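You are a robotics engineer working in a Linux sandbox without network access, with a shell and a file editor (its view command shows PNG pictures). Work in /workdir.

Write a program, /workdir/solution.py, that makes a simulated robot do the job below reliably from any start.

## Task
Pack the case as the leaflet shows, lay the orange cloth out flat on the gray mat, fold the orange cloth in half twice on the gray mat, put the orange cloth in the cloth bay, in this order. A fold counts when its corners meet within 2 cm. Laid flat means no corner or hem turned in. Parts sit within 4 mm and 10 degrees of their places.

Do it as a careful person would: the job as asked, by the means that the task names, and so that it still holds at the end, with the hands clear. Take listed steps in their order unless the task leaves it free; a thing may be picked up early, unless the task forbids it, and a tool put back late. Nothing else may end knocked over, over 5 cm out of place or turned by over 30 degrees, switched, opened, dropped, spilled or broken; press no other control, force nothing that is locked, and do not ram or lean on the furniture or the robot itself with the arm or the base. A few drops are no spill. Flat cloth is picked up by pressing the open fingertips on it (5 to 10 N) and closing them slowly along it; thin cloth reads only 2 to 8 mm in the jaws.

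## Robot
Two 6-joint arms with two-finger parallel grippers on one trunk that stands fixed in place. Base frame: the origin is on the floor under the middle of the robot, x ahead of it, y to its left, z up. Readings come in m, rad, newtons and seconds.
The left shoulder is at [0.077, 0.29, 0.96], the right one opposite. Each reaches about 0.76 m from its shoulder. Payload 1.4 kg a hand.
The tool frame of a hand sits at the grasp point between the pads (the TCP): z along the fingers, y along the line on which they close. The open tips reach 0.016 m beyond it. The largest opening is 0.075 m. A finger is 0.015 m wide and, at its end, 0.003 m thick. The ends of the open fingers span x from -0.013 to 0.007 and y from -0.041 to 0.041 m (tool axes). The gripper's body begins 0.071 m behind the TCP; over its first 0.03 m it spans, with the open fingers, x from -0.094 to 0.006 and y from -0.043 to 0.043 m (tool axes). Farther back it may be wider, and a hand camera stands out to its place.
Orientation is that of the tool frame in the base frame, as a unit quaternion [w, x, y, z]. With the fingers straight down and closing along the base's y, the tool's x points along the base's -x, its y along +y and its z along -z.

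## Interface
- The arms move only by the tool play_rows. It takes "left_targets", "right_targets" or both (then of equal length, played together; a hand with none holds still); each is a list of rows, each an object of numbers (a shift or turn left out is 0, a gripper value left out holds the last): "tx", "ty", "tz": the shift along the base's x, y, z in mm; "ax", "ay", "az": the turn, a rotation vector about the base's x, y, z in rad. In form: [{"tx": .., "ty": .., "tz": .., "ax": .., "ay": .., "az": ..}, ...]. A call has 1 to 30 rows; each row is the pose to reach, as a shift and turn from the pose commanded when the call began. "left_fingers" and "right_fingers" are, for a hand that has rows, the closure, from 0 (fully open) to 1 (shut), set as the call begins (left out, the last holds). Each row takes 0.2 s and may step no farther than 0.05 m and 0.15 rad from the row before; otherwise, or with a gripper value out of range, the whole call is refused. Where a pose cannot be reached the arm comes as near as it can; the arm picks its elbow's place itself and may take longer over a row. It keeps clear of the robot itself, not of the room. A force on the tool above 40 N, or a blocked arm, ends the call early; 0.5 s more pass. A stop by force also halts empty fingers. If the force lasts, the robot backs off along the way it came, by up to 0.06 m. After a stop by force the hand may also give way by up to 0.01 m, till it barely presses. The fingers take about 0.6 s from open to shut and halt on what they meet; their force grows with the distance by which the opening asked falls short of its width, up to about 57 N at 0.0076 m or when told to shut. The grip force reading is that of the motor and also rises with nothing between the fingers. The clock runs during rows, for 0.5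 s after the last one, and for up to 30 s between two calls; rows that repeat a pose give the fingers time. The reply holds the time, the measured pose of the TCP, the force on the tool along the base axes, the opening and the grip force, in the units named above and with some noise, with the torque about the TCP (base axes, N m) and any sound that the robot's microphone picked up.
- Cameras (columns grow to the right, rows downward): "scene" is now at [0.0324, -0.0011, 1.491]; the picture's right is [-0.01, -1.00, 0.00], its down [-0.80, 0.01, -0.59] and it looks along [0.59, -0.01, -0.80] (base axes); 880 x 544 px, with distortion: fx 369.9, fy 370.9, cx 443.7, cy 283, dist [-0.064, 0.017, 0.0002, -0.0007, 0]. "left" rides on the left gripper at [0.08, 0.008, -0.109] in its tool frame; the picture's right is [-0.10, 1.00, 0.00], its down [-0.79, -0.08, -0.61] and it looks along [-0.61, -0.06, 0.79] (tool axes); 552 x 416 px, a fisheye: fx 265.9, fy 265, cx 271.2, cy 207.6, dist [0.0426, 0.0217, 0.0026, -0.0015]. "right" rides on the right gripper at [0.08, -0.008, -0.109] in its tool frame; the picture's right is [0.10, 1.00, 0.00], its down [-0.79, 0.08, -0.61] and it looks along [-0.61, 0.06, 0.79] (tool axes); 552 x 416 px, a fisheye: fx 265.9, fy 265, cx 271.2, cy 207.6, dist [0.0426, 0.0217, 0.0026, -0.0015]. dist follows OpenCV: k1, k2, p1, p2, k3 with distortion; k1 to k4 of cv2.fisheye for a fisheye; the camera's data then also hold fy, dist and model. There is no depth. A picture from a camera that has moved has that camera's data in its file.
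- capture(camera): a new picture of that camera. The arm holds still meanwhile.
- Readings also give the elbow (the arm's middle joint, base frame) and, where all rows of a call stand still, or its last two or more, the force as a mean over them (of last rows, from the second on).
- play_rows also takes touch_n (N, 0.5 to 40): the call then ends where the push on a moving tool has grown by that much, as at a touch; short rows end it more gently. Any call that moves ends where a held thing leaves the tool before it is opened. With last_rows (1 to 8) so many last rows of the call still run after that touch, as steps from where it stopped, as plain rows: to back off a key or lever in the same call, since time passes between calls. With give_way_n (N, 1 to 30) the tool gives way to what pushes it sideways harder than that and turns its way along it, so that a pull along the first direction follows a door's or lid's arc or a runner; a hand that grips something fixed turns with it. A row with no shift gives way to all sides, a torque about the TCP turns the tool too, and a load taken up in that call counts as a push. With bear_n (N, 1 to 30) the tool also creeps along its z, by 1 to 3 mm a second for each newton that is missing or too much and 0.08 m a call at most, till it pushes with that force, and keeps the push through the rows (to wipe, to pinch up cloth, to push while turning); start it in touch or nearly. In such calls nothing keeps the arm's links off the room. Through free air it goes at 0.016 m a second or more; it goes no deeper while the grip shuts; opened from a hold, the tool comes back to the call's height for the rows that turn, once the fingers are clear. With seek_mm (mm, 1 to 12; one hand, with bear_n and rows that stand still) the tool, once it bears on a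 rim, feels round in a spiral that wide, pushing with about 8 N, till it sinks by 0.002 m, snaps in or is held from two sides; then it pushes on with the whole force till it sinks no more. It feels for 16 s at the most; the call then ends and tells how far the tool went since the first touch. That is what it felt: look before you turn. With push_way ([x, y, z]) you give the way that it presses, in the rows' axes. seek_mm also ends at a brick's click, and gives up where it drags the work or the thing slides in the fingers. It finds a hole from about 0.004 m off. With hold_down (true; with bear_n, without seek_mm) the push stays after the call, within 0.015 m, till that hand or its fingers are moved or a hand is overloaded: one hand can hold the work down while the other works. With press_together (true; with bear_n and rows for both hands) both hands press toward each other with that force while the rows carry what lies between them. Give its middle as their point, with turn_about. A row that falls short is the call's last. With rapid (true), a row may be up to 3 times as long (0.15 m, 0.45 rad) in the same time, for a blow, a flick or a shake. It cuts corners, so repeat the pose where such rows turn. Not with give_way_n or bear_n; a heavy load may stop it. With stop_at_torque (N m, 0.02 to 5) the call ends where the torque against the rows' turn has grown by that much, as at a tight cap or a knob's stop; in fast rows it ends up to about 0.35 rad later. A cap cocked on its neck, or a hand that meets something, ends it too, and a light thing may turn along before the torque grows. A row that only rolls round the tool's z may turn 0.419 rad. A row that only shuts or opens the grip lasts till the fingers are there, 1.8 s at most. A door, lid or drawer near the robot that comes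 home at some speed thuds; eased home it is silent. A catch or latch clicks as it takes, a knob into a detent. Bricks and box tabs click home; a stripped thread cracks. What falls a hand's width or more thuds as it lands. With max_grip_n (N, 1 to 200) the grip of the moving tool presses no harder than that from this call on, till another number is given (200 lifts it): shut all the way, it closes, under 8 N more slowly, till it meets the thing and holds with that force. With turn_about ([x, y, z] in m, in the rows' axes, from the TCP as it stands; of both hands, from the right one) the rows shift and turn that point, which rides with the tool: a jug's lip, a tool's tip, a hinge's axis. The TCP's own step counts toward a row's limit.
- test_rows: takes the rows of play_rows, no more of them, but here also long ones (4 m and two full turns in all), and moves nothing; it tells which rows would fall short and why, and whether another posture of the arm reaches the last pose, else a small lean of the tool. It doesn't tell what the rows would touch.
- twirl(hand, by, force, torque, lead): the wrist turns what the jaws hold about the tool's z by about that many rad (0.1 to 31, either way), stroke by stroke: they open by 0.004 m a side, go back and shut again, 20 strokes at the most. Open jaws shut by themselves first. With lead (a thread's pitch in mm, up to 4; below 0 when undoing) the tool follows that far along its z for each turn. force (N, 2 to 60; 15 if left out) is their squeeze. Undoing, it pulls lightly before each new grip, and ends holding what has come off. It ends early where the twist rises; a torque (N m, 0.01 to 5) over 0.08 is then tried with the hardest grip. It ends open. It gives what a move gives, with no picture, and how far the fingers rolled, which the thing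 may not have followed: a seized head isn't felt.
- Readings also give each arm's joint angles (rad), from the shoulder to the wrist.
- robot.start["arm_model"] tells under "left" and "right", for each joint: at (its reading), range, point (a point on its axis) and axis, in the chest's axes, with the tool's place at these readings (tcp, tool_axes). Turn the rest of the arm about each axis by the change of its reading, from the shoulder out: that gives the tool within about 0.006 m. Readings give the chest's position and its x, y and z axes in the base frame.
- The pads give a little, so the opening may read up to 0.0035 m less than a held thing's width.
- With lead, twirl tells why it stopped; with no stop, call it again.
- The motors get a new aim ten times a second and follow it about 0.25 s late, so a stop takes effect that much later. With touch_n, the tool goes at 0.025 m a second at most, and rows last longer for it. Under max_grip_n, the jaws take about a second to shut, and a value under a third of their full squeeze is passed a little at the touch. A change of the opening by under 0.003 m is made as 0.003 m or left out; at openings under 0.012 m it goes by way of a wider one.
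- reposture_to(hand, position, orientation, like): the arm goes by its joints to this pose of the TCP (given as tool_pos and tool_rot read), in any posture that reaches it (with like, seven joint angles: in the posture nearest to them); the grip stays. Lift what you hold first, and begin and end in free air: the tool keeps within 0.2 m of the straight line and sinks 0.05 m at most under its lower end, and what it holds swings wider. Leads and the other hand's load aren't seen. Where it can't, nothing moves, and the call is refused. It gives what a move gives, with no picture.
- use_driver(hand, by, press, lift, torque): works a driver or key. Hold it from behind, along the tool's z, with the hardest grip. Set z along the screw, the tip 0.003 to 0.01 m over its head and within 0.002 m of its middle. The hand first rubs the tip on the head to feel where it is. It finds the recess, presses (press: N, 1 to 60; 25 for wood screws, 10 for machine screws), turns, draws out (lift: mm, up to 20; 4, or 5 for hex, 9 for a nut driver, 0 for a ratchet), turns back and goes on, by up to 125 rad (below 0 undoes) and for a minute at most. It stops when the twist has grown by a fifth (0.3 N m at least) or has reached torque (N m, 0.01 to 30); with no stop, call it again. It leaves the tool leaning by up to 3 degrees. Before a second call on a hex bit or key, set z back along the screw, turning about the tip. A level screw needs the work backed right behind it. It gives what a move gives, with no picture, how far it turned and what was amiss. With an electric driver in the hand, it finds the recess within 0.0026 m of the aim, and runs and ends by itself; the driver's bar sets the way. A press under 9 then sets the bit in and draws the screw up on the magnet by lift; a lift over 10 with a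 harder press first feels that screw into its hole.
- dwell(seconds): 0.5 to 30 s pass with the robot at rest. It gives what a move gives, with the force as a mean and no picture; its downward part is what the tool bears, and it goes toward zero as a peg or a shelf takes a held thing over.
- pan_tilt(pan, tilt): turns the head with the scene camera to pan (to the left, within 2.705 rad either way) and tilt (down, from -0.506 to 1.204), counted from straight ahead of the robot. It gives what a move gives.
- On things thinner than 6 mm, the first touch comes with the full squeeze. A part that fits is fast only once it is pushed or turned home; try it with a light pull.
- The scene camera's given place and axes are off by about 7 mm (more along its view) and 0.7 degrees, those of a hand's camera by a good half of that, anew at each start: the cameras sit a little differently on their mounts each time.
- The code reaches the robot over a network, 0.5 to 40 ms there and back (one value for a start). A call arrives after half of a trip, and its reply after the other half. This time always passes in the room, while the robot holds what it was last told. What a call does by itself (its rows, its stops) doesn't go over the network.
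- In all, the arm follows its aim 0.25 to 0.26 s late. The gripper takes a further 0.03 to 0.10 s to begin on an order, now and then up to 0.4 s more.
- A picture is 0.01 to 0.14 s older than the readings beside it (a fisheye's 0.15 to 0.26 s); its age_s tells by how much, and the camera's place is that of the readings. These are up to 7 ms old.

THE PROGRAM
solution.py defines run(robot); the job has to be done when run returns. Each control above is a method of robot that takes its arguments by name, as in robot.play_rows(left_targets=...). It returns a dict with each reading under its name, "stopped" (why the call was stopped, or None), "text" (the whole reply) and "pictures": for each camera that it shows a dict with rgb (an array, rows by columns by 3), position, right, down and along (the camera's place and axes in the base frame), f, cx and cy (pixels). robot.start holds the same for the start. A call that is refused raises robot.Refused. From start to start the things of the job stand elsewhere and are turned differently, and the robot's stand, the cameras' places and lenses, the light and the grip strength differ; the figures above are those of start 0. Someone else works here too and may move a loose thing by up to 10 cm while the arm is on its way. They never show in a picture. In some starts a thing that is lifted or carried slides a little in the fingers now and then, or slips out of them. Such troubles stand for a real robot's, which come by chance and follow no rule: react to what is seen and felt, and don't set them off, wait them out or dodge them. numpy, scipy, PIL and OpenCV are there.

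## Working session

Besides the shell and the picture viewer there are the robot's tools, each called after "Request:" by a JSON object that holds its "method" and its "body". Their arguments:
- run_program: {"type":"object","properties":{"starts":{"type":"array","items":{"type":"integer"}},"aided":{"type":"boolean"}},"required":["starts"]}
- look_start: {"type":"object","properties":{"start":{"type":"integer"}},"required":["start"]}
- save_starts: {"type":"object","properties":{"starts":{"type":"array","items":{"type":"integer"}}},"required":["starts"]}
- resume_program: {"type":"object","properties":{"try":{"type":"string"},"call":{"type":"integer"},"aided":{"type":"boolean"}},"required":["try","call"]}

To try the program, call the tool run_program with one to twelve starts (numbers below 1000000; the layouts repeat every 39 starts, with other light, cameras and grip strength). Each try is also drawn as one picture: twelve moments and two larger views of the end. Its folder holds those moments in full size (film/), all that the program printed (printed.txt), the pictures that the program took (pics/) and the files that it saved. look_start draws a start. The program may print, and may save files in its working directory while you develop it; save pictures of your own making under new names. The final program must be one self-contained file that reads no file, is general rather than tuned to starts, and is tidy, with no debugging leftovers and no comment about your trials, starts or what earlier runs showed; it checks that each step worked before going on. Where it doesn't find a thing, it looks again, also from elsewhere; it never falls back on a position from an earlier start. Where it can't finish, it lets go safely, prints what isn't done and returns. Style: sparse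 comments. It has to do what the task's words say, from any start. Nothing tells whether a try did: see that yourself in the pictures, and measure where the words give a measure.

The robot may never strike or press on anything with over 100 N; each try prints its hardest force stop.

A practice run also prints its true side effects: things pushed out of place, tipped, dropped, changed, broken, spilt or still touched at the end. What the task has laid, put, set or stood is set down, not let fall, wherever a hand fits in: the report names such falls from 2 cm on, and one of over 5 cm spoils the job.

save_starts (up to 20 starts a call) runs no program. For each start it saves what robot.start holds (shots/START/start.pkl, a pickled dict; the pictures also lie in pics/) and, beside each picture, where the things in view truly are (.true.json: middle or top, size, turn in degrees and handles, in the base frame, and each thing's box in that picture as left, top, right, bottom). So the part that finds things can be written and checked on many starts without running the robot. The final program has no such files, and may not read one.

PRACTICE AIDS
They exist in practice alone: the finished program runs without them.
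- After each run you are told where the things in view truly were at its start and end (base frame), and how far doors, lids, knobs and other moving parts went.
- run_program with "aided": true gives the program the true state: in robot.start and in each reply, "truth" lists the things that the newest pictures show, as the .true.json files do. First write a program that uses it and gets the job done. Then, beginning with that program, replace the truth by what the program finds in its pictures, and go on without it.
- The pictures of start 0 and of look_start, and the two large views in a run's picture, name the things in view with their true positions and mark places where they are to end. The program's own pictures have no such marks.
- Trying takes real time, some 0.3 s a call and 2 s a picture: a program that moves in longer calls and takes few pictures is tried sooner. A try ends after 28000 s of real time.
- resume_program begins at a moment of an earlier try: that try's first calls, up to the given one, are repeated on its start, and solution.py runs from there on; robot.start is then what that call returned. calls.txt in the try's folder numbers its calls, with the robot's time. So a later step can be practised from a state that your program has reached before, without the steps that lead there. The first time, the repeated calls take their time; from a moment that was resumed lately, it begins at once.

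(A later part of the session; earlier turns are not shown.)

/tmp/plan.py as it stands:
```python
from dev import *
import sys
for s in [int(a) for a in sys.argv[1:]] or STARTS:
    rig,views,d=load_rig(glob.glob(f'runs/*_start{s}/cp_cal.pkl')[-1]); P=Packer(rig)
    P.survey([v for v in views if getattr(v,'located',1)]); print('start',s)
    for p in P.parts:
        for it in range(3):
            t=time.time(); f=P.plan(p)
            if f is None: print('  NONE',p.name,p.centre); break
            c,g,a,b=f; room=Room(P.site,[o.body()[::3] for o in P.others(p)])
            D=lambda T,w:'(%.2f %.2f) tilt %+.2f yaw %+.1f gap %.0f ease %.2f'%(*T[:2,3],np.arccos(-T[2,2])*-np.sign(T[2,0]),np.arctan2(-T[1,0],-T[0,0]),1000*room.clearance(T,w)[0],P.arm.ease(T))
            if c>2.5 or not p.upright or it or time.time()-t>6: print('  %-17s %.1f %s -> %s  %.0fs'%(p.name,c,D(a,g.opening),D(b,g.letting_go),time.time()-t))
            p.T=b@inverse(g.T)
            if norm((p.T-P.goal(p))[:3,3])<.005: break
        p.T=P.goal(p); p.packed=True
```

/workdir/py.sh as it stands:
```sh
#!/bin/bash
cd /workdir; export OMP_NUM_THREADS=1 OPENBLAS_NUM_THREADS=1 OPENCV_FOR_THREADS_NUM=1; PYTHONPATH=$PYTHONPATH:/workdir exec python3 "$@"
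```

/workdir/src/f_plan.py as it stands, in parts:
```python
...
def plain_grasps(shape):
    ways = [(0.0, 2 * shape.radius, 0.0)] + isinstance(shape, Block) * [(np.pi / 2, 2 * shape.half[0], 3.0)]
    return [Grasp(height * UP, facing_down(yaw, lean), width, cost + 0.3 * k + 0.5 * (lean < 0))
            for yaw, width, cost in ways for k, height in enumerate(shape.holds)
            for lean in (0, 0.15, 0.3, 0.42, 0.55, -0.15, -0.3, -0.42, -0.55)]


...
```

```bash
cd /workdir && cat src/c_arm.py
```

```text
OPEN, TIP = 0.075, 0.016
# A finger's outline: (tool x, distance outward from its inner face, tool z).
FINGER_BACK = np.array([[0.0053, 0.0028, 0.0154], [0.0054, 0.0076, -0.0116], [0.0059, 0.0231, -0.0504]])
FINGER_FACE = np.array([[0.0043, 0.0004, 0.0165], [-0.0078, -0.0002, 0.0135], [-0.0466, 0.0019, -0.0303]])
FINGER_ROOT = np.array([[0.006, 0.025, -0.066], [0.006, 0.0, -0.066], [-0.075, 0.0, -0.066], [-0.075, 0.025, -0.066]])
CAMERA_AT = {"left": vec(0.080, 0.008, -0.1096), "right": vec(0.080, -0.008, -0.1096)}


def on_finger(points, side, width):
    return points * (1, side, 1) + (0, side * width / 2, 0)


def finger_edges(width):
    edges = []
    for side in (-1, 1):
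        back, face = on_finger(FINGER_BACK, side, width), on_finger(FINGER_FACE, side, width)
        edges += [line_edge(back[k], back[k + 1], (0, side, 0), ANY, count) for k, count in enumerate((10, 22))]
        edges += [line_edge(face[k], face[k + 1], (0, -side, 0), ANY, count) for k, count in enumerate((4, 20))]
        edges.append(np.tile(np.r_[(back[0] + face[0]) / 2, 0, 1, 0, UP, ANY, 0], (3, 1)))
    return np.vstack(edges)


def twist_rates(point, origin, axes=np.eye(3)):
    """How a pose at the point moves with shifts along, and turns about, the axes through the origin."""
    return np.block([[axes, np.cross(axes.T, point - origin).T], [np.zeros((3, 3)), axes]])


class Arm:
    """One arm: its readings, its commanded pose and a learnt map from readings to the tool's true pose."""

    # Spreads of the joints' zeros, sag and play; the base, the links and the tool; a passing local error.
    DOUBT = np.r_[[0.05] * 6, [0.03] * 6, [0.002] * 6, [0.015] * 6,
                  ([0.002] * 3 + [0.004] * 3) * 4, [0.002] * 3, [0.008] * 3, [0.0005] * 3, [0.002] * 3]

    def __init__(self, name, start):
        self.name = name
        self.side = 1 if name == "left" else -1
        self.chain = Chain(start["arm_model"][name], pose(start["chest position"], np.array(start["chest axes"]).T))
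        self.base = self.chain.points[0]
        self.q, self.heading = self.chain.home, np.zeros(6)
        self.lag = vec(0.005, 0.010, 0.009, 0.007, 0.005, 0.008)
        self.forget()
        self.take(start)
        self.command = self.chain.tool.copy()
        self.told_mount = inverse(self.command) @ View(start["pictures"][name]).told
        self.mount = pose(CAMERA_AT[name], self.told_mount[:3, :3])

    def forget(self):
        self.errors, self.cov = np.zeros(len(self.DOUBT)), np.diag(self.DOUBT ** 2)

    def recall(self, view):
        """Takes up the readings at which a picture was made."""
        self.set_reading(self.chain.forward(view.q)[0], view.q)
        self.heading, self.width = view.heading, view.opening

    def take(self, reply):
        """Takes in the readings of a reply."""
        w, x, y, z = reply[self.name + "_tool_rot"]
        self.width = reply[self.name + "_gripper_width"]
        self.squeeze = reply[self.name + "_gripper_force"]
        self.force = np.array(reply.get(self.name + "_mean force", reply[self.name + "_contact_force"]), float)
        joints = np.array(reply[self.name + "_joint angles"])[self.chain.used]
        self.set_reading(pose(reply[self.name + "_tool_pos"], Rotation.from_quat([x, y, z, w]).as_matrix()), joints)

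    def set_reading(self, T, near):
        q = self.chain.solve(T, near)[0]
        keep = np.exp(-norm(q - self.q) / 0.6)
        self.errors[-6:] *= keep
        self.cov[-6:] *= keep
        self.cov[:, -6:] *= keep
        self.cov[-6:, -6:] += np.diag(self.DOUBT[-6:] ** 2) * (1 - keep ** 2)
        self.heading = np.clip(self.heading + (q - self.q) / 0.01, -1, 1)
        self.q, self.read = q, T

    def _model(self, q, heading):
        """The true tool pose at these readings, its Jacobian and its rates by the learnt errors."""
        T, J, points = self.chain.forward(q)
        masses = np.array([points[2], points[3], apply(T, (-0.035, 0, -0.09))])
        share = np.array([[0, 0, 0], [0.8, 0.8, 1], [0, 0.8, 1], [0, 0, 1], [0, 0, 1], [0, 0, 1]])
        lever = np.sum(share[..., None] * (masses - points[:, None]), 1)
        load = np.sum(J[3:].T * np.cross(lever, -UP), 1) / 0.3 - (0, 2, 1.6, 0, 0, 0)
        e = self.errors
        T, J, points = self.chain.forward(q + e[:6] + e[6:12] * load + e[12:18] * heading)
        at = T[:3, 3]
        rates = [J, J * load, J * heading, twist_rates(at, self.base)]
        for i in range(1, 5):
            axis, link = J[3:, i], unit(np.cross(J[3:, i], np.cross(points[i + 1] - points[i], J[3:, i])))
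            rates.append(twist_rates(at, points[i], np.c_[axis, link, np.cross(axis, link)]))
        rates = np.hstack(rates + [twist_rates(at, at, T[:3, :3]), np.eye(6)])
        return nudged(T, rates[:, 18:] @ e[18:]), J, rates

    def true_at(self, q):
        return self._model(q, self.heading)[0]

    @property
    def T(self):
        return self.true_at(self.q)

    @property
    def at(self):
        return self.T[:3, 3]

    def doubt(self):
        rates = self._model(self.q, self.heading)[2]
        return rates @ self.cov @ rates.T

    def learn(self, T, information):
        """Takes in a measured true pose of the tool."""
        noise = np.linalg.inv(information + np.eye(6)) + spread(0.0002, 0.0008)
        before = self.errors.copy()
        for _ in range(3):
            guess, _, rates = self._model(self.q, self.heading)
            gain = self.cov @ rates.T @ np.linalg.inv(rates @ self.cov @ rates.T + noise)
            self.errors = before + gain @ (gap(guess, T) + rates @ (self.errors - before))
        self.cov = self.cov - gain @ rates @ self.cov
        self.cov = (self.cov + self.cov.T) / 2

    def joints_for(self, T, near=None):
        """The readings at which the tool truly has this pose, and their margin to the joints' ends."""
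        if near is None:
            near = self.guess(T)
        aim, margin = self.chain.forward(near)[0], -1.0
        for _ in range(4):
            miss = gap(self.true_at(near), T)
            aim = nudged(aim, miss)
            near, margin = self.chain.solve(aim, near)
            if norm(miss) < 0.004 or margin <= -1:
                break
        return near, margin

    def guess(self, T):
        """Joint angles from which the solver finds the elbow-up posture."""
        way = T[:2, 3] - 0.13 * T[:2, 2] - 0.044 * T[:2, 0] - self.base[:2]
        home = self.chain.points[4][:2] - self.base[:2]
        turn = wrap(np.arctan2(way[1], way[0]) - np.arctan2(home[1], home[0]))
        q = np.r_[self.chain.home[0] + turn * self.chain.axes[0][2], 0.4, 1.6, 1.0, np.pi / 2, 0.0]
        now, J, _ = self.chain.forward(q)
        own = now[:3, :3].T @ T[:3, :3]
        q[5] = np.arctan2(own[1, 0] - own[0, 1], own[0, 0] + own[1, 1]) * np.sign(J[3:, 5] @ now[:3, 2])
        return q

    def ease(self, T):
        """How far the joints stay from their ends and the elbow from straight at this pose; negative: out of reach."""
        q, margin = self.joints_for(T)
        shoulder, elbow, wrist = self.chain.forward(q)[2][1:4]
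        return min(margin - 0.06, np.arccos(unit(elbow - shoulder) @ unit(wrist - elbow)) - 0.4)

    def hide_fingers(self, view):
        T, width = view.T @ inverse(self.mount), view.opening
        for side in (-1, 1):
            view.cover(apply(T, on_finger(np.vstack([FINGER_BACK[:2], FINGER_FACE]), side, width)), 2)
            view.cover(apply(T, on_finger(np.vstack([FINGER_BACK[1:], FINGER_FACE[2:], FINGER_ROOT]), side, width)))
        rail = np.array([(0.008, y, -0.064) for y in np.linspace(-0.065, 0.065, 5)]
                        + [(0.008, y, -0.16) for y in (-0.06, 0.0, 0.06)])
        view.cover(apply(T, rail))

    def fit_mount(self, views):
        """Finds where the camera sits from the fingers' outline in its pictures."""
        T, cov = pose(self.mount[:3, 3]), spread(0.004, 0.005)
        for view in views:
            view.T = self.mount

        def edges_of(moved, view):
            return placed(finger_edges(view.opening), moved @ inverse(T))

        fit = Fit(views, edges_of, search_pose(views, edges_of, T, cov), cov, (4, 3, 2, 2), T)
        if fit.share > 0.4:
            self.mount = T @ inverse(fit.T) @ self.mount
        return fit.share > 0.4


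class Unfinished(Exception):
    """A step that could not be done."""


class Rig:
    """The robot, moved and seen in the frame of the workplace."""

    ROW_KEYS = ("tx", "ty", "tz", "ax", "ay", "az")

    def __init__(self, robot):
        self.robot = robot
        self.arms = {name: Arm(name, robot.start) for name in HANDS}
        self.left, self.right = self.arms["left"], self.arms["right"]
        self.site, self.reply, self.scene_fix = None, robot.start, np.eye(4)

    def _take(self, reply):
        self.reply = reply
        for arm in self.arms.values():
            arm.take(reply)
        return reply

    def _rows(self, arm, poses):
        return [dict(zip(self.ROW_KEYS, map(float, gap(arm.command, T) * (1e3, 1e3, 1e3, 1, 1, 1)))) for T in poses]

    def _commands(self, arm, path, lead):
        """Poses to command for a path of joint angles, each joint led by what its friction holds it back."""
        poses, last = [], arm.command
        way = np.clip((arm.chain.solve(arm.command, arm.q)[0] - arm.q) / arm.lag, -1, 1)
        for before, q in zip([arm.q] + path, path):
            way = np.clip(way + (q - before) / 0.0015, -1, 1)
            T = arm.chain.forward(q + lead * arm.lag * way)[0]
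            step = gap(last, T)
            last = nudged(last, step / max(1.0, norm(step[:3]) / 0.049, norm(step[3:]) / 0.148))
            poses.append(last)
        return poses, way

    def play(self, paths, opening=None, free=True, **options):
        """Plays paths of joint angles, {arm: [q, ...]}; returns why it stopped, or None."""
        count = max(len(path) for path in paths.values())
        for first in range(0, count, 30):
            call, plans = dict(options), {}
            for arm, path in paths.items():
                path = (list(path) + [path[-1]] * count)[first:min(first + 30, count)]
                plans[arm] = (arm.command, path[-1], *self._commands(arm, path, 1.0))
                call[arm.name + "_targets"] = self._rows(arm, plans[arm][2])
                width = opening.get(arm) if isinstance(opening, dict) else opening
                if width is not None:
                    call[arm.name + "_fingers"] = float(np.clip(1 - width / OPEN, 0, 1))
            stopped = self._take(self.robot.play_rows(**call))["stopped"]
            for arm, (began, goal, poses, way) in plans.items():
                if stopped or "bear_n" in options:
                    arm.command = self._command_after_stop(arm, [began] + poses, "bear_n" in options)
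                else:
                    arm.command = poses[-1]
                    if free:
                        self._trim(arm, goal)
            if stopped:
                return stopped
        return None

    @staticmethod
    def _command_after_stop(arm, poses, crept):
        line = np.array([T[:3, 3] for T in poses])
        nearest = poses[int(np.argmin(np.linalg.norm(line - arm.read[:3, 3], axis=1)))]
        way = arm.read[:3, 2] if crept else unit(line[-1] - line[0])
        return shifted(nearest, way * (way @ (arm.read[:3, 3] - nearest[:3, 3])))

    @staticmethod
    def _trim(arm, goal):
        """Puts a part of the last miss down to a commanded pose that is not where it was thought to be."""
        miss = gap(arm.chain.forward(goal)[0], arm.read)
        arm.command = nudged(arm.command, miss * (0.8 if norm(miss[:3]) > 0.006 else 0.25))

    def line(self, arm, poses, step=0.03, start=None):
        """Joint angles along straight lines through the poses, a step (or 3.5 times that in rad) apart."""
        path, q = [], arm.q if start is None else start
        now = arm.true_at(q)
        for T in poses:
            way = gap(now, T)
            count = int(np.ceil(max(norm(way[:3]) / step, norm(way[3:]) / min(3.5 * step + 0.02, 0.12), 1e-6)))
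            for k in range(count):
                q, margin = arm.joints_for(nudged(now, way * (k + 1) / count), q)
                if margin < -0.03:
                    raise Unfinished("a pose is out of the %s arm's reach" % arm.name)
                path.append(q)
            now = T
        return path

    def swing(self, arm, T, step=0.04, start=None):
        """Joint angles along an easy arc to the pose."""
        q = arm.q if start is None else start
        goal, margin = arm.joints_for(T)
        if margin < -0.03:
            raise Unfinished("a pose is out of the %s arm's reach" % arm.name)
        marks = [arm.chain.forward(q + (goal - q) * s)[0] for s in np.linspace(0, 1, 7)]
        ways = np.array([gap(a, b) for a, b in zip(marks, marks[1:])])
        cost = np.maximum(np.linalg.norm(ways[:, :3], axis=1) / step, np.linalg.norm(ways[:, 3:], axis=1) / (3 * step))
        count = int(np.ceil(6 * cost.max() + 1e-6))
        return [q + (goal - q) * s for s in np.r_[np.arange(1, count), count - 0.3, count] / count]

    def move(self, arm, poses, step=0.03, opening=None, rest=0, **options):
        path = self.line(arm, poses, step)
        return self.play({arm: path + path[-1:] * rest}, opening, **options)

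    def go(self, goals, opening=None, step=0.04):
        return self.play({arm: (path := self.swing(arm, T, step)) + path[-1:] for arm, T in goals.items()}, opening)

    def hold(self, arms, opening=None, rows=1, **options):
        """Stands still, so that the fingers or a push can act."""
        call = dict(options)
        for arm in arms:
            call[arm.name + "_targets"] = [{"tx": 0.0}] * rows
            if opening is not None:
                call[arm.name + "_fingers"] = float(np.clip(1 - opening / OPEN, 0, 1))
        before = {arm: arm.read for arm in arms}
        reply = self._take(self.robot.play_rows(**call))
        if "bear_n" in options:
            for arm in arms:
                arm.command = shifted(arm.command, arm.read[:3, 3] - before[arm][:3, 3])
        return reply

    def reachable(self, arm, path):
        """Whether the robot itself finds these joint angles in reach and clear of its own body."""
        picks = [path[i] for i in np.unique(np.linspace(0, len(path) - 1, 30).astype(int))]
        rows = self._rows(arm, [arm.chain.forward(q)[0] for q in picks])
        try:
            return "short" not in self.robot.test_rows(**{arm.name + "_targets": rows})["text"]
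        except self.robot.Refused:
            return False

    def snapshot(self, arm):
        view = View(self.robot.capture(camera=arm.name)["pictures"][arm.name])
        arm.set_reading(view.told @ inverse(arm.told_mount), arm.q)
        view.q, view.heading, view.opening = arm.q, arm.heading, arm.width
        return view

    def look(self, arm, covers=()):
        """A picture from the arm's camera. The fixtures in it refine what is known of the arm."""
        return self.register(arm, self.snapshot(arm), covers)

    def register(self, arm, view, covers=()):
        view.T = arm.T @ arm.mount
        arm.hide_fingers(view)
        open_view = view.blind
        for body in covers:
            view.cover(body)
        cov = 2 * arm.doubt() + spread(0.0007, 0.003)
        vague = np.sqrt(np.trace(cov[3:, 3:])) > 0.014
        fit = self.site.locate(view, arm.at, cov, search=vague)
        if not fit.good and not vague:
            fit = self.site.locate(view, arm.at, 9 * cov, search=True)
        if fit.good:
            arm.learn(view.T @ inverse(arm.mount), fit.information / 2)
        view.T, view.blind, view.located = arm.T @ arm.mount, open_view, fit.good
        return view

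    def scene(self):
        view = View(self.robot.capture(camera="scene")["pictures"]["scene"])
        view.T = view.told @ self.scene_fix
        if self.site is None:
            self.site = Site(view)
        else:
            self.site.locate(view, apply(self.site.poses["case"], TABLE_Z * UP), spread(0.003, 0.004))
        self.scene_fix = inverse(view.told) @ view.T
        return view

    def face(self, point):
        """Turns the head to a point."""
        way = point - View(self.robot.start["pictures"]["scene"]).eye
        tilt = np.arctan2(-way[2], np.hypot(way[0], way[1]))
        self._take(self.robot.pan_tilt(pan=float(np.arctan2(way[1], way[0])), tilt=float(min(tilt, 1.2))))

    def park(self, arms, opening=None):
        """Swings the arms out to the sides, out of the scene camera's way."""
        self.go({arm: pose(arm.base * (1, 1, 0) + (0.05, 0.27 * arm.side, 0.96), facing_down(1.4 * arm.side))
                 for arm in arms}, opening)

    def hover(self, arm, point, yaw=0.0, lean=0.0):
        """The most upright pose in reach at a point; yaw and lean count from the arm's own direction."""
        bearing = np.arctan2(*(point - arm.base)[1::-1])
        for extra in np.arange(0.0, 1.0, 0.1):
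            T = pose(point, rot_z(bearing) @ rot([0, -lean - extra, 0]) @ facing_down(yaw))
            if arm.ease(T) > 0.06:
                break
        return T

    def calibrate(self):
        """Finds the fixtures, then learns each arm's errors from pictures of them. Returns all the views."""
        self.go({arm: shifted(arm.T, (0, 0, max(0.0, 0.97 - arm.at[2]))) for arm in self.arms.values()}, OPEN)
        self.park(self.arms.values())
        for point in ((0.36, -0.14), (0.4, 0.0), (0.33, -0.25), (0.3, -0.1)):
            self.face(vec(*point, TABLE_Z))
            self.site = None
            overview = self.scene()
            if self.site.found:
                break
        else:
            raise Unfinished("the case and the mat were not found")
        case, mat = self.site.poses["case"], self.site.poses["mat"]
        tours = {
            self.right: [(case, (-0.03, -0.03, 0.93), 0.0, 0.075), (case, (-0.05, 0.02, 0.88), 0.9, 0.05),
                         (case, (0.06, -0.21, 0.95), 0.5, 0.075), (case, (-0.02, -0.25, 0.95), -0.9, 0.04),
                         (case, (-0.04, -0.26, 0.96), 1.2, 0.075)],
            self.left: [(mat, (-0.03, -0.17, 0.95), -0.5, 0.075), (mat, (-0.02, -0.1, 0.9), 0.3, 0.04),
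                        (mat, (0.02, 0.0, 0.96), 0.0, 0.06), (mat, (-0.04, 0.1, 0.92), -1.0, 0.075)]}
        views = {}
        for arm, tour in tours.items():
            views[arm] = []
            for frame, point, yaw, opening in tour:
                self.go({arm: self.hover(arm, apply(frame, point), yaw)}, opening)
                views[arm].append(self.snapshot(arm))
            self.park([arm], OPEN)
        for arm in tours:
            if not arm.fit_mount(views[arm]):
                raise Unfinished("the %s hand's fingers were not made out" % arm.name)
        for final in (False, True):
            for arm in tours:
                arm.forget()
                for view in views[arm]:
                    arm.recall(view)
                    self.register(arm, view)
                arm.take(self.reply)
            located = [overview] + [view for arm in tours for view in views[arm] if view.located]
            for _ in range(0 if final else 3):
                self.site.adjust(located)
        self.scene_fix = inverse(overview.told) @ overview.T
        if any(sum(view.located for view in views[arm]) < 2 for arm in tours):
            raise Unfinished("the hands' cameras did not find the case and the mat")
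        return [overview] + views[self.right]
```

```bash
cd /workdir && python3 - <<'E'
import re
p='src/f_plan.py'; s=open(p).read()
s=s.replace('''    ways = [(0.0, 2 * shape.radius, 0.0)] + isinstance(shape, Block) * [(np.pi / 2, 2 * shape.half[0], 3.0)]
''','''    ways = [(0.0, 2 * shape.radius, 0.0)]
    if isinstance(shape, Block):
        ways.append((np.pi / 2, 2 * shape.half[0], 3.0))
''')
open(p,'w').write(s)
E
time ./py.sh /tmp/plan.py 11 32 33; cat src/a_geom.py src/d_parts.py
```

```text
start 11
  splicing block    4.9 (0.44 -0.67) tilt +0.41 yaw -0.5 gap 26 ease 0.70 -> (0.24 -0.48) tilt +0.42 yaw -0.0 gap 26 ease 0.38  3s
  splicing block    0.2 (0.24 -0.48) tilt -0.00 yaw -1.6 gap 45 ease 0.68 -> (0.23 -0.39) tilt -0.00 yaw -1.6 gap 18 ease 0.38  0s
start 32
  splicing roll     3.6 (0.45 -0.55) tilt +0.00 yaw -1.7 gap 10 ease 0.45 -> (0.23 -0.26) tilt -0.00 yaw +0.0 gap 15 ease 0.41  1s
  swab tube         3.2 (0.22 -0.60) tilt -0.05 yaw -1.6 gap 50 ease 0.74 -> (0.28 -0.58) tilt +0.00 yaw +1.1 gap 50 ease 0.14  18s
  swab tube         4.3 (0.29 -0.57) tilt -0.65 yaw +1.1 gap 50 ease 0.42 -> (0.22 -0.60) tilt +0.92 yaw -1.5 gap 36 ease 0.29  3s
  swab tube         0.3 (0.22 -0.61) tilt -0.00 yaw -1.3 gap 50 ease 0.68 -> (0.29 -0.30) tilt -0.00 yaw +1.6 gap 20 ease 0.55  1s
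start 33
  splicing block    8.2 (0.30 -0.47) tilt +0.13 yaw +1.4 gap 4 ease 0.07 -> (0.22 -0.54) tilt +0.13 yaw -0.5 gap 34 ease 0.78  1s
  splicing block    6.5 (0.22 -0.54) tilt +0.79 yaw -0.5 gap 11 ease 0.18 -> (0.22 -0.55) tilt -0.79 yaw -2.6 gap 50 ease 0.72  1s
  splicing block    0.2 (0.22 -0.54) tilt +0.00 yaw -1.0 gap 23 ease 0.83 -> (0.24 -0.25) tilt -0.00 yaw +1.6 gap 21 ease 0.42  0s
  green leader roll 2.6 (0.24 -0.34) tilt -0.15 yaw -0.7 gap 22 ease 0.59 -> (0.24 -0.12) tilt -0.15 yaw +0.8 gap 10 ease 0.57  1s
"""Packs the tape care case, then spreads, folds and stows the orange cloth."""
import itertools

import cv2
import numpy as np
from scipy import ndimage, optimize
from scipy.spatial.transform import Rotation

UP = np.array([0.0, 0.0, 1.0])
DOWN = np.diag([-1.0, 1.0, -1.0])
HANDS = ("left", "right")


def vec(*values):
    return np.array(values, float)


def unit(v):
    v = np.asarray(v, float)
    return v / (np.linalg.norm(v, axis=-1, keepdims=True) + 1e-12)


def norm(v):
    return float(np.linalg.norm(v))


def rot(rotvec):
    return cv2.Rodrigues(np.asarray(rotvec, float))[0]


def rotvec(matrix):
    return Rotation.from_matrix(matrix).as_rotvec()


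def rot_z(angle):
    return rot([0.0, 0.0, angle])


def wrap(angle, period=2 * np.pi):
    return (angle + period / 2) % period - period / 2


def pose(position, matrix=None):
    T = np.eye(4)
    T[:3, 3] = position
    if matrix is not None:
        T[:3, :3] = matrix
    return T


def inverse(T):
    return pose(-T[:3, :3].T @ T[:3, 3], T[:3, :3].T)


def apply(T, points):
    return np.asarray(points, float) @ T[:3, :3].T + T[:3, 3]


def shifted(T, shift):
    return pose(T[:3, 3] + shift, T[:3, :3])


def nudged(T, step):
    """T shifted by step[:3] and turned by step[3:], both in the base's axes."""
    return pose(T[:3, 3] + step[:3], rot(step[3:]) @ T[:3, :3])


def gap(A, B):
    """The step that nudges pose A onto pose B."""
    return np.r_[B[:3, 3] - A[:3, 3], rotvec(B[:3, :3] @ A[:3, :3].T)]


def facing_down(yaw=0.0, lean=0.0):
    """Tool axes; a positive lean swings the fingertips away from the hand camera's side."""
    return rot_z(yaw) @ rot([0.0, -lean, 0.0]) @ DOWN


class View:
    """One picture with its lens and the pose of its camera."""

    def __init__(self, picture):
        self.rgb = np.ascontiguousarray(picture["rgb"], np.uint8)
        self.height, self.width = self.rgb.shape[:2]
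        self.focal = vec(picture["f"], picture.get("fy", picture["f"]))
        self.centre = vec(picture["cx"], picture["cy"])
        self.dist = np.r_[np.asarray(picture.get("dist", []), float), np.zeros(5)]
        self.fisheye = picture.get("model") == "fisheye"
        u, _, vt = np.linalg.svd(np.array([picture[k] for k in ("right", "down", "along")], float).T)
        self.told = pose(picture["position"], u @ vt)
        self.T = self.told.copy()
        self.blind = np.zeros((self.height, self.width), bool)
        if self.fisheye:
            rows, columns = np.ogrid[:self.height, :self.width]
            self.blind = np.hypot(columns - self.centre[0], rows - self.centre[1]) > 1.13 * self.focal[0]
        self._tones, self.shades = {}, None

    @property
    def eye(self):
        return self.T[:3, 3]

    def _distort(self, xy):
        k1, k2, p1, p2, k3 = self.dist[:5]
        x, y = xy[..., 0], xy[..., 1]
        r2 = np.minimum(x * x + y * y, 4.0)
        gain = 1 + r2 * (k1 + r2 * (k2 + r2 * k3))
        return np.stack([x * gain + 2 * p1 * x * y + p2 * (r2 + 2 * x * x),
                         y * gain + 2 * p2 * x * y + p1 * (r2 + 2 * y * y)], -1)

    def _bend(self, angle):
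        k, a2 = self.dist, angle * angle
        return 1 + a2 * (k[0] + a2 * (k[1] + a2 * (k[2] + a2 * k[3])))

    def project(self, points, T=None):
        T = self.T if T is None else T
        p = (np.asarray(points, float) - T[:3, 3]) @ T[:3, :3]
        if self.fisheye:
            r = np.hypot(p[..., 0], p[..., 1]) + 1e-12
            angle = np.minimum(np.arctan2(r, p[..., 2]), 1.7)
            xy = p[..., :2] * (angle * self._bend(angle) / r)[..., None]
        else:
            xy = self._distort(p[..., :2] / np.maximum(p[..., 2:], 1e-3))
        return xy * self.focal + self.centre

    def rays(self, pixels):
        seen = (np.asarray(pixels, float) - self.centre) / self.focal
        if self.fisheye:
            r = np.linalg.norm(seen, axis=-1) + 1e-12
            angle = r.copy()
            for _ in range(8):
                angle = r / self._bend(angle)
            d = np.concatenate([seen * (np.sin(angle) / r)[..., None], np.cos(angle)[..., None]], -1)
        else:
            xy = seen.copy()
            for _ in range(10):
                xy += seen - self._distort(xy)
            d = unit(np.concatenate([xy, np.ones_like(xy[..., :1])], -1))
        return d @ self.T[:3, :3].T

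    def on_plane(self, pixels, z):
        d = self.rays(pixels)
        return self.eye + d * ((z - self.eye[2]) / np.minimum(d[..., 2], -1e-6))[..., None]

    def tones(self, blur):
        """Brightness and the red and green shares of it."""
        if blur not in self._tones:
            smooth = cv2.GaussianBlur(self.rgb.astype(np.float32), (0, 0), blur) + 8
            total = smooth.sum(2)
            self._tones[blur] = np.dstack([total / 3, smooth[..., 0] / total, smooth[..., 1] / total])
        return self._tones[blur]

    def cover(self, points, margin=4):
        """Marks what lies behind the convex body with these corners as not seen."""
        mask = np.zeros(self.blind.shape, np.uint8)
        hull = cv2.convexHull(np.clip(self.project(points), -2000, 3000).astype(np.int32))
        cv2.fillConvexPoly(mask, hull, 1)
        cv2.polylines(mask, [hull], True, 1, 2 * margin + 1)
        self.blind = self.blind | (mask > 0)

    def sees(self, pixels, margin=3):
        u, v = pixels[..., 0], pixels[..., 1]
        inside = (u >= margin) & (u < self.width - margin) & (v >= margin) & (v < self.height - margin)
        rows = np.clip(np.round(v), 0, self.height - 1).astype(int)
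        columns = np.clip(np.round(u), 0, self.width - 1).astype(int)
        return inside & ~self.blind[rows, columns]


def sample(image, pixels):
    """Bilinear values of a float32 image at pixels of any shape."""
    flat = np.asarray(pixels, np.float32).reshape(-1, 2)
    padded = np.zeros(((len(flat) // 1024 + 1) * 1024, 2), np.float32)
    padded[:len(flat)] = flat
    out = cv2.remap(image, padded.reshape(-1, 1024, 2), None, cv2.INTER_LINEAR, borderMode=cv2.BORDER_REPLICATE)
    return out.reshape((-1,) + image.shape[2:])[:len(flat)].reshape(np.shape(pixels)[:-1] + image.shape[2:])


class Chain:
    """Kinematics of one arm, from the model that the robot gives."""

    def __init__(self, model, chest):
        self.used = [i for i, axis in enumerate(model["axis"]) if norm(axis) > 0.5]
        self.home = np.array(model["at"])[self.used]
        self.limits = np.array(model["range"])[self.used]
        self.points = apply(chest, np.array(model["point"])[self.used])
        self.axes = unit(np.array(model["axis"])[self.used]) @ chest[:3, :3].T
        u, _, vt = np.linalg.svd(np.array(model["tool_axes"]).T)
        self.tool = chest @ pose(model["tcp"], u @ vt)

    def forward(self, q):
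        """The tool's pose, its Jacobian and a point on each joint's axis."""
        T = np.eye(4)
        points, axes = np.zeros((6, 3)), np.zeros((6, 3))
        for i in range(6):
            points[i], axes[i] = T[:3, :3] @ self.points[i] + T[:3, 3], T[:3, :3] @ self.axes[i]
            R = rot(self.axes[i] * (q[i] - self.home[i]))
            T = T @ pose(self.points[i] - R @ self.points[i], R)
        T = T @ self.tool
        return T, np.vstack([np.cross(axes, T[:3, 3] - points).T, axes.T]), points

    def solve(self, T, q=None):
        """Joint angles for a tool pose and how far they stay inside their ranges (negative: out of reach)."""
        q = np.array(self.home if q is None else q)
        for _ in range(40):
            now, J, _ = self.forward(q)
            miss = gap(now, T)
            if norm(miss) < 2e-4:
                return q, float(np.min(np.minimum(q - self.limits[:, 0], self.limits[:, 1] - q)))
            step = J.T @ np.linalg.solve(J @ J.T + 1e-5 * np.eye(6), miss)
            q = np.clip(q + step * min(1.0, 0.5 / (np.abs(step).max() + 1e-9)),
                        self.limits[:, 0] - 0.3, self.limits[:, 1] + 0.3)
        return q, -1.0


class Lathe:
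    """A round part. Its profile runs from the foot outward, up and in: (height, radius, paint up to there) in mm."""

    spins = np.arange(24) * np.pi / 12

    def __init__(self, holds, *profile):
        self.holds = np.array(holds) / 1000
        self.profile = np.array([row[:2] for row in profile], float) / 1000
        self.paints = [row[2] for row in profile[1:]]
        self.height, self.radius = self.profile.max(0)
        self.bore = self.profile[0, 1]
        steps = np.diff(self.profile, axis=0)
        self.slants = unit(steps[:, ::-1] * (-1, 1))
        areas = np.linalg.norm(steps, axis=1) * (self.profile[1:, 1] + self.profile[:-1, 1])
        areas *= [paint is not None for paint in self.paints]
        count = 160
        along = np.interp((np.arange(count) + 0.5) / count, np.r_[0, np.cumsum(areas)] / areas.sum(),
                          np.arange(len(profile)))
        band = along.astype(int)
        angle = np.arange(count) * 2.39996
        self.skin = self._around(self.profile[band] + steps[band] * (along % 1)[:, None], angle)
        self.normals = self._around(self.slants[band], angle)
        self.skin_paints = [self.paints[k] for k in band]
        rings = [row for a, b in zip(self.profile[1:-2], self.profile[2:-1])
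                 for row in np.linspace(a, b, int(norm(b - a) / 0.006) + 2)]
        self.hull = np.vstack([self._around(row, np.arange(48) * np.pi / 24) for row in rings])

    @staticmethod
    def _around(height_radius, angle):
        z, r = np.moveaxis(np.asarray(height_radius), -1, 0)
        return np.stack(np.broadcast_arrays(r * np.cos(angle), r * np.sin(angle), z), -1)

    def _inside(self, points):
        outer = self.profile[1:-1]
        r = np.hypot(points[..., 0], points[..., 1])
        limit = np.interp(points[..., 2], outer[:, 0] + 1e-7 * np.arange(len(outer)), outer[:, 1], 0, 0)
        return (r < limit - 0.0004) & (r > self.bore + 0.0004)

    def edges(self, T, view):
        """Its outline and the borders of its paints, as the view sees them at this pose."""
        eye = apply(inverse(T), view.eye)
        bearing, away = np.arctan2(eye[1], eye[0]), np.hypot(eye[0], eye[1]) + 1e-9
        edges = []
        for k, (a, b, (up, out)) in enumerate(zip(self.profile, self.profile[1:], self.slants)):
            cosine = (a[1] - up * (eye[2] - a[0]) / out) / away if out > 0.5 else 2.0
            for angle in bearing + np.arccos(cosine) * vec(-1, 1) if abs(cosine) < 0.98 else ():
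                edges.append(line_edge(self._around(a, angle), self._around(b, angle), self._around((0, 1), angle),
                                       ANY, int(norm(b - a) / 0.003 + 0.5)))
            if k:
                ring = ring_edge(a[0] * UP, a[1], ANY, int(a[1] / 0.0005))
                angle = np.arctan2(ring[:, 7], ring[:, 6])
                below, above = (np.sum(self._around(self.slants[j], angle) * unit(eye - ring[:, :3]), 1)
                                for j in (k - 1, k))
                border = self.paints[k - 1] != self.paints[k] and None not in self.paints[k - 1:k + 1]
                edges.append(ring[(below * above < 0) | (border & (np.minimum(below, above) > 0.2))])
        edges = np.vstack(edges)
        sight = edges[:, None, :3] + unit(eye - edges[:, None, :3]) * np.geomspace(0.002, 0.07, 12)[:, None]
        return placed(edges[~self._inside(sight).any(1)], T)

    def rests(self):
        """The poses in which it can rest at the origin, and the period of each about the vertical."""
        if self.bore:
            return [(np.eye(4), 0.0)]
        return [(np.eye(4), 0.0), (pose((-self.height / 2, 0, self.radius), rot([0, np.pi / 2, 0])), 2 * np.pi)]


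class Block:
    """The splicing block. Its faces are mirrors: only the one that looks up has a colour of its own."""

    half, height, radius, bore, groove = vec(0.034, 0.011, 0.015), 0.030, 0.011, 0.0, 0.003
    spins, holds = (0.0, np.pi), (0.026, 0.028)

    def __init__(self):
        middle = self.half[2] * UP
        lattice = np.mgrid[-1:1:35j, -1:1:7j, -1:1:7j].reshape(3, -1).T
        self.hull = lattice[(np.abs(lattice) > 0.99).sum(1) > 1] * self.half + middle
        faces = [(axis, side) for axis in (1, 2) for side in (-1, 1)]
        grid = np.array(list(itertools.product(np.linspace(-0.92, 0.92, 10), (-0.8, -0.5, 0.5, 0.8))))
        self.skin = np.vstack([np.insert(grid, axis, side, 1) for axis, side in faces]) * self.half + middle
        self.normals = np.repeat([side * np.eye(3)[axis] for axis, side in faces], len(grid), 0)
        self.skin_paints = ["steel"] * len(self.skin)

    def edges(self, T, view):
        axis = 1 + int(abs(T[2, 2]) > abs(T[2, 1]))
        up, across = np.eye(3)[axis] * np.sign(T[2, axis]), np.eye(3)[3 - axis]
        middle, along = self.half[2] * UP + up * self.half, vec(1, 0, 0)
        edges = []
        for side in (-1, 1):
            for out, way, count in ((across, along, 20), (along, across, 8)):
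                centre = middle + side * out * self.half
                edges.append(line_edge(centre - 0.9 * way * self.half, centre + 0.9 * way * self.half, side * out,
                                       ANY, count))
            if unit(apply(inverse(T), view.eye) - self.height * UP)[2] > 0.25:
                end = vec(0.9 * self.half[0], side * self.groove, self.height)
                edges.append(line_edge(end * (-1, 1, 1), end, (0, side, 0), BRIGHTER, 14))
        return placed(np.vstack(edges), T)

    def rests(self):
        return [(np.eye(4), np.pi), (pose((0, self.half[2], self.half[1]), rot([np.pi / 2, 0, 0])), np.pi)]

    def grooved(self, views, T):
        """How much darker than its flanks the groove shows at this pose; None if that face is in no view."""
        points = apply(T, np.stack(np.meshgrid(np.linspace(-0.028, 0.028, 15), (-0.007, 0.0, 0.007), self.height),
                                   -1)[:, :, 0])
        depths = []
        for view in views:
            pixels = view.project(points)
            if unit(view.eye - points[1, 7]) @ T[:3, 2] > 0.2:
                light = np.log(sample(view.tones(0.8), pixels)[..., 0])[:, view.sees(pixels).all(0)]
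                depths += list(np.minimum(light[0], light[2]) - light[1])
        return float(np.median(depths)) if len(depths) > 6 else None


def roll(radius, paint):
    return Lathe((11.5, 13), (0, 11, None), (0, radius, paint), (16, radius, paint), (16, 13, paint), (16, 11, "tan"))


SHAPES = {
    "splicing roll": roll(20, "white"), "red leader roll": roll(24, "red"), "green leader roll": roll(24, "green"),
    "splicing block": Block(),
    "oil bottle": Lathe((32, 35), (0, 0, None), (0, 12, None), (18, 12, "amber"), (40, 12, "cream"),
                        (44, 12, "amber"), (51, 7, "amber"), (61, 6.8, "black"), (74, 2, "black"), (74, 0, "black")),
    "head brush": Lathe((31, 33), (0, 0, None), (0, 10.3, None), (38, 10.3, "brown"), (42, 8, "brown"),
                        (53, 7, None), (70, 9.5, "tan"), (70, 0, "tan")),
    "swab tube": Lathe((40, 50), (0, 0, None), (0, 14.6, None), (23, 14.6, "purple"), (50, 14.6, "cream"),
                       (78, 14.8, "purple"), (78, 0, "purple")),
    "cleaner bottle": Lathe((36, 42), (0, 0, None), (0, 17, None), (18, 17, "white"), (48, 17, "sky"), (53, 17, "white"),
                            (61, 9.5, "white"), (76, 9.5, "blue"), (76, 0, "blue")),
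}
real	2m9.066s
user	2m7.223s
sys	0m1.724s
```

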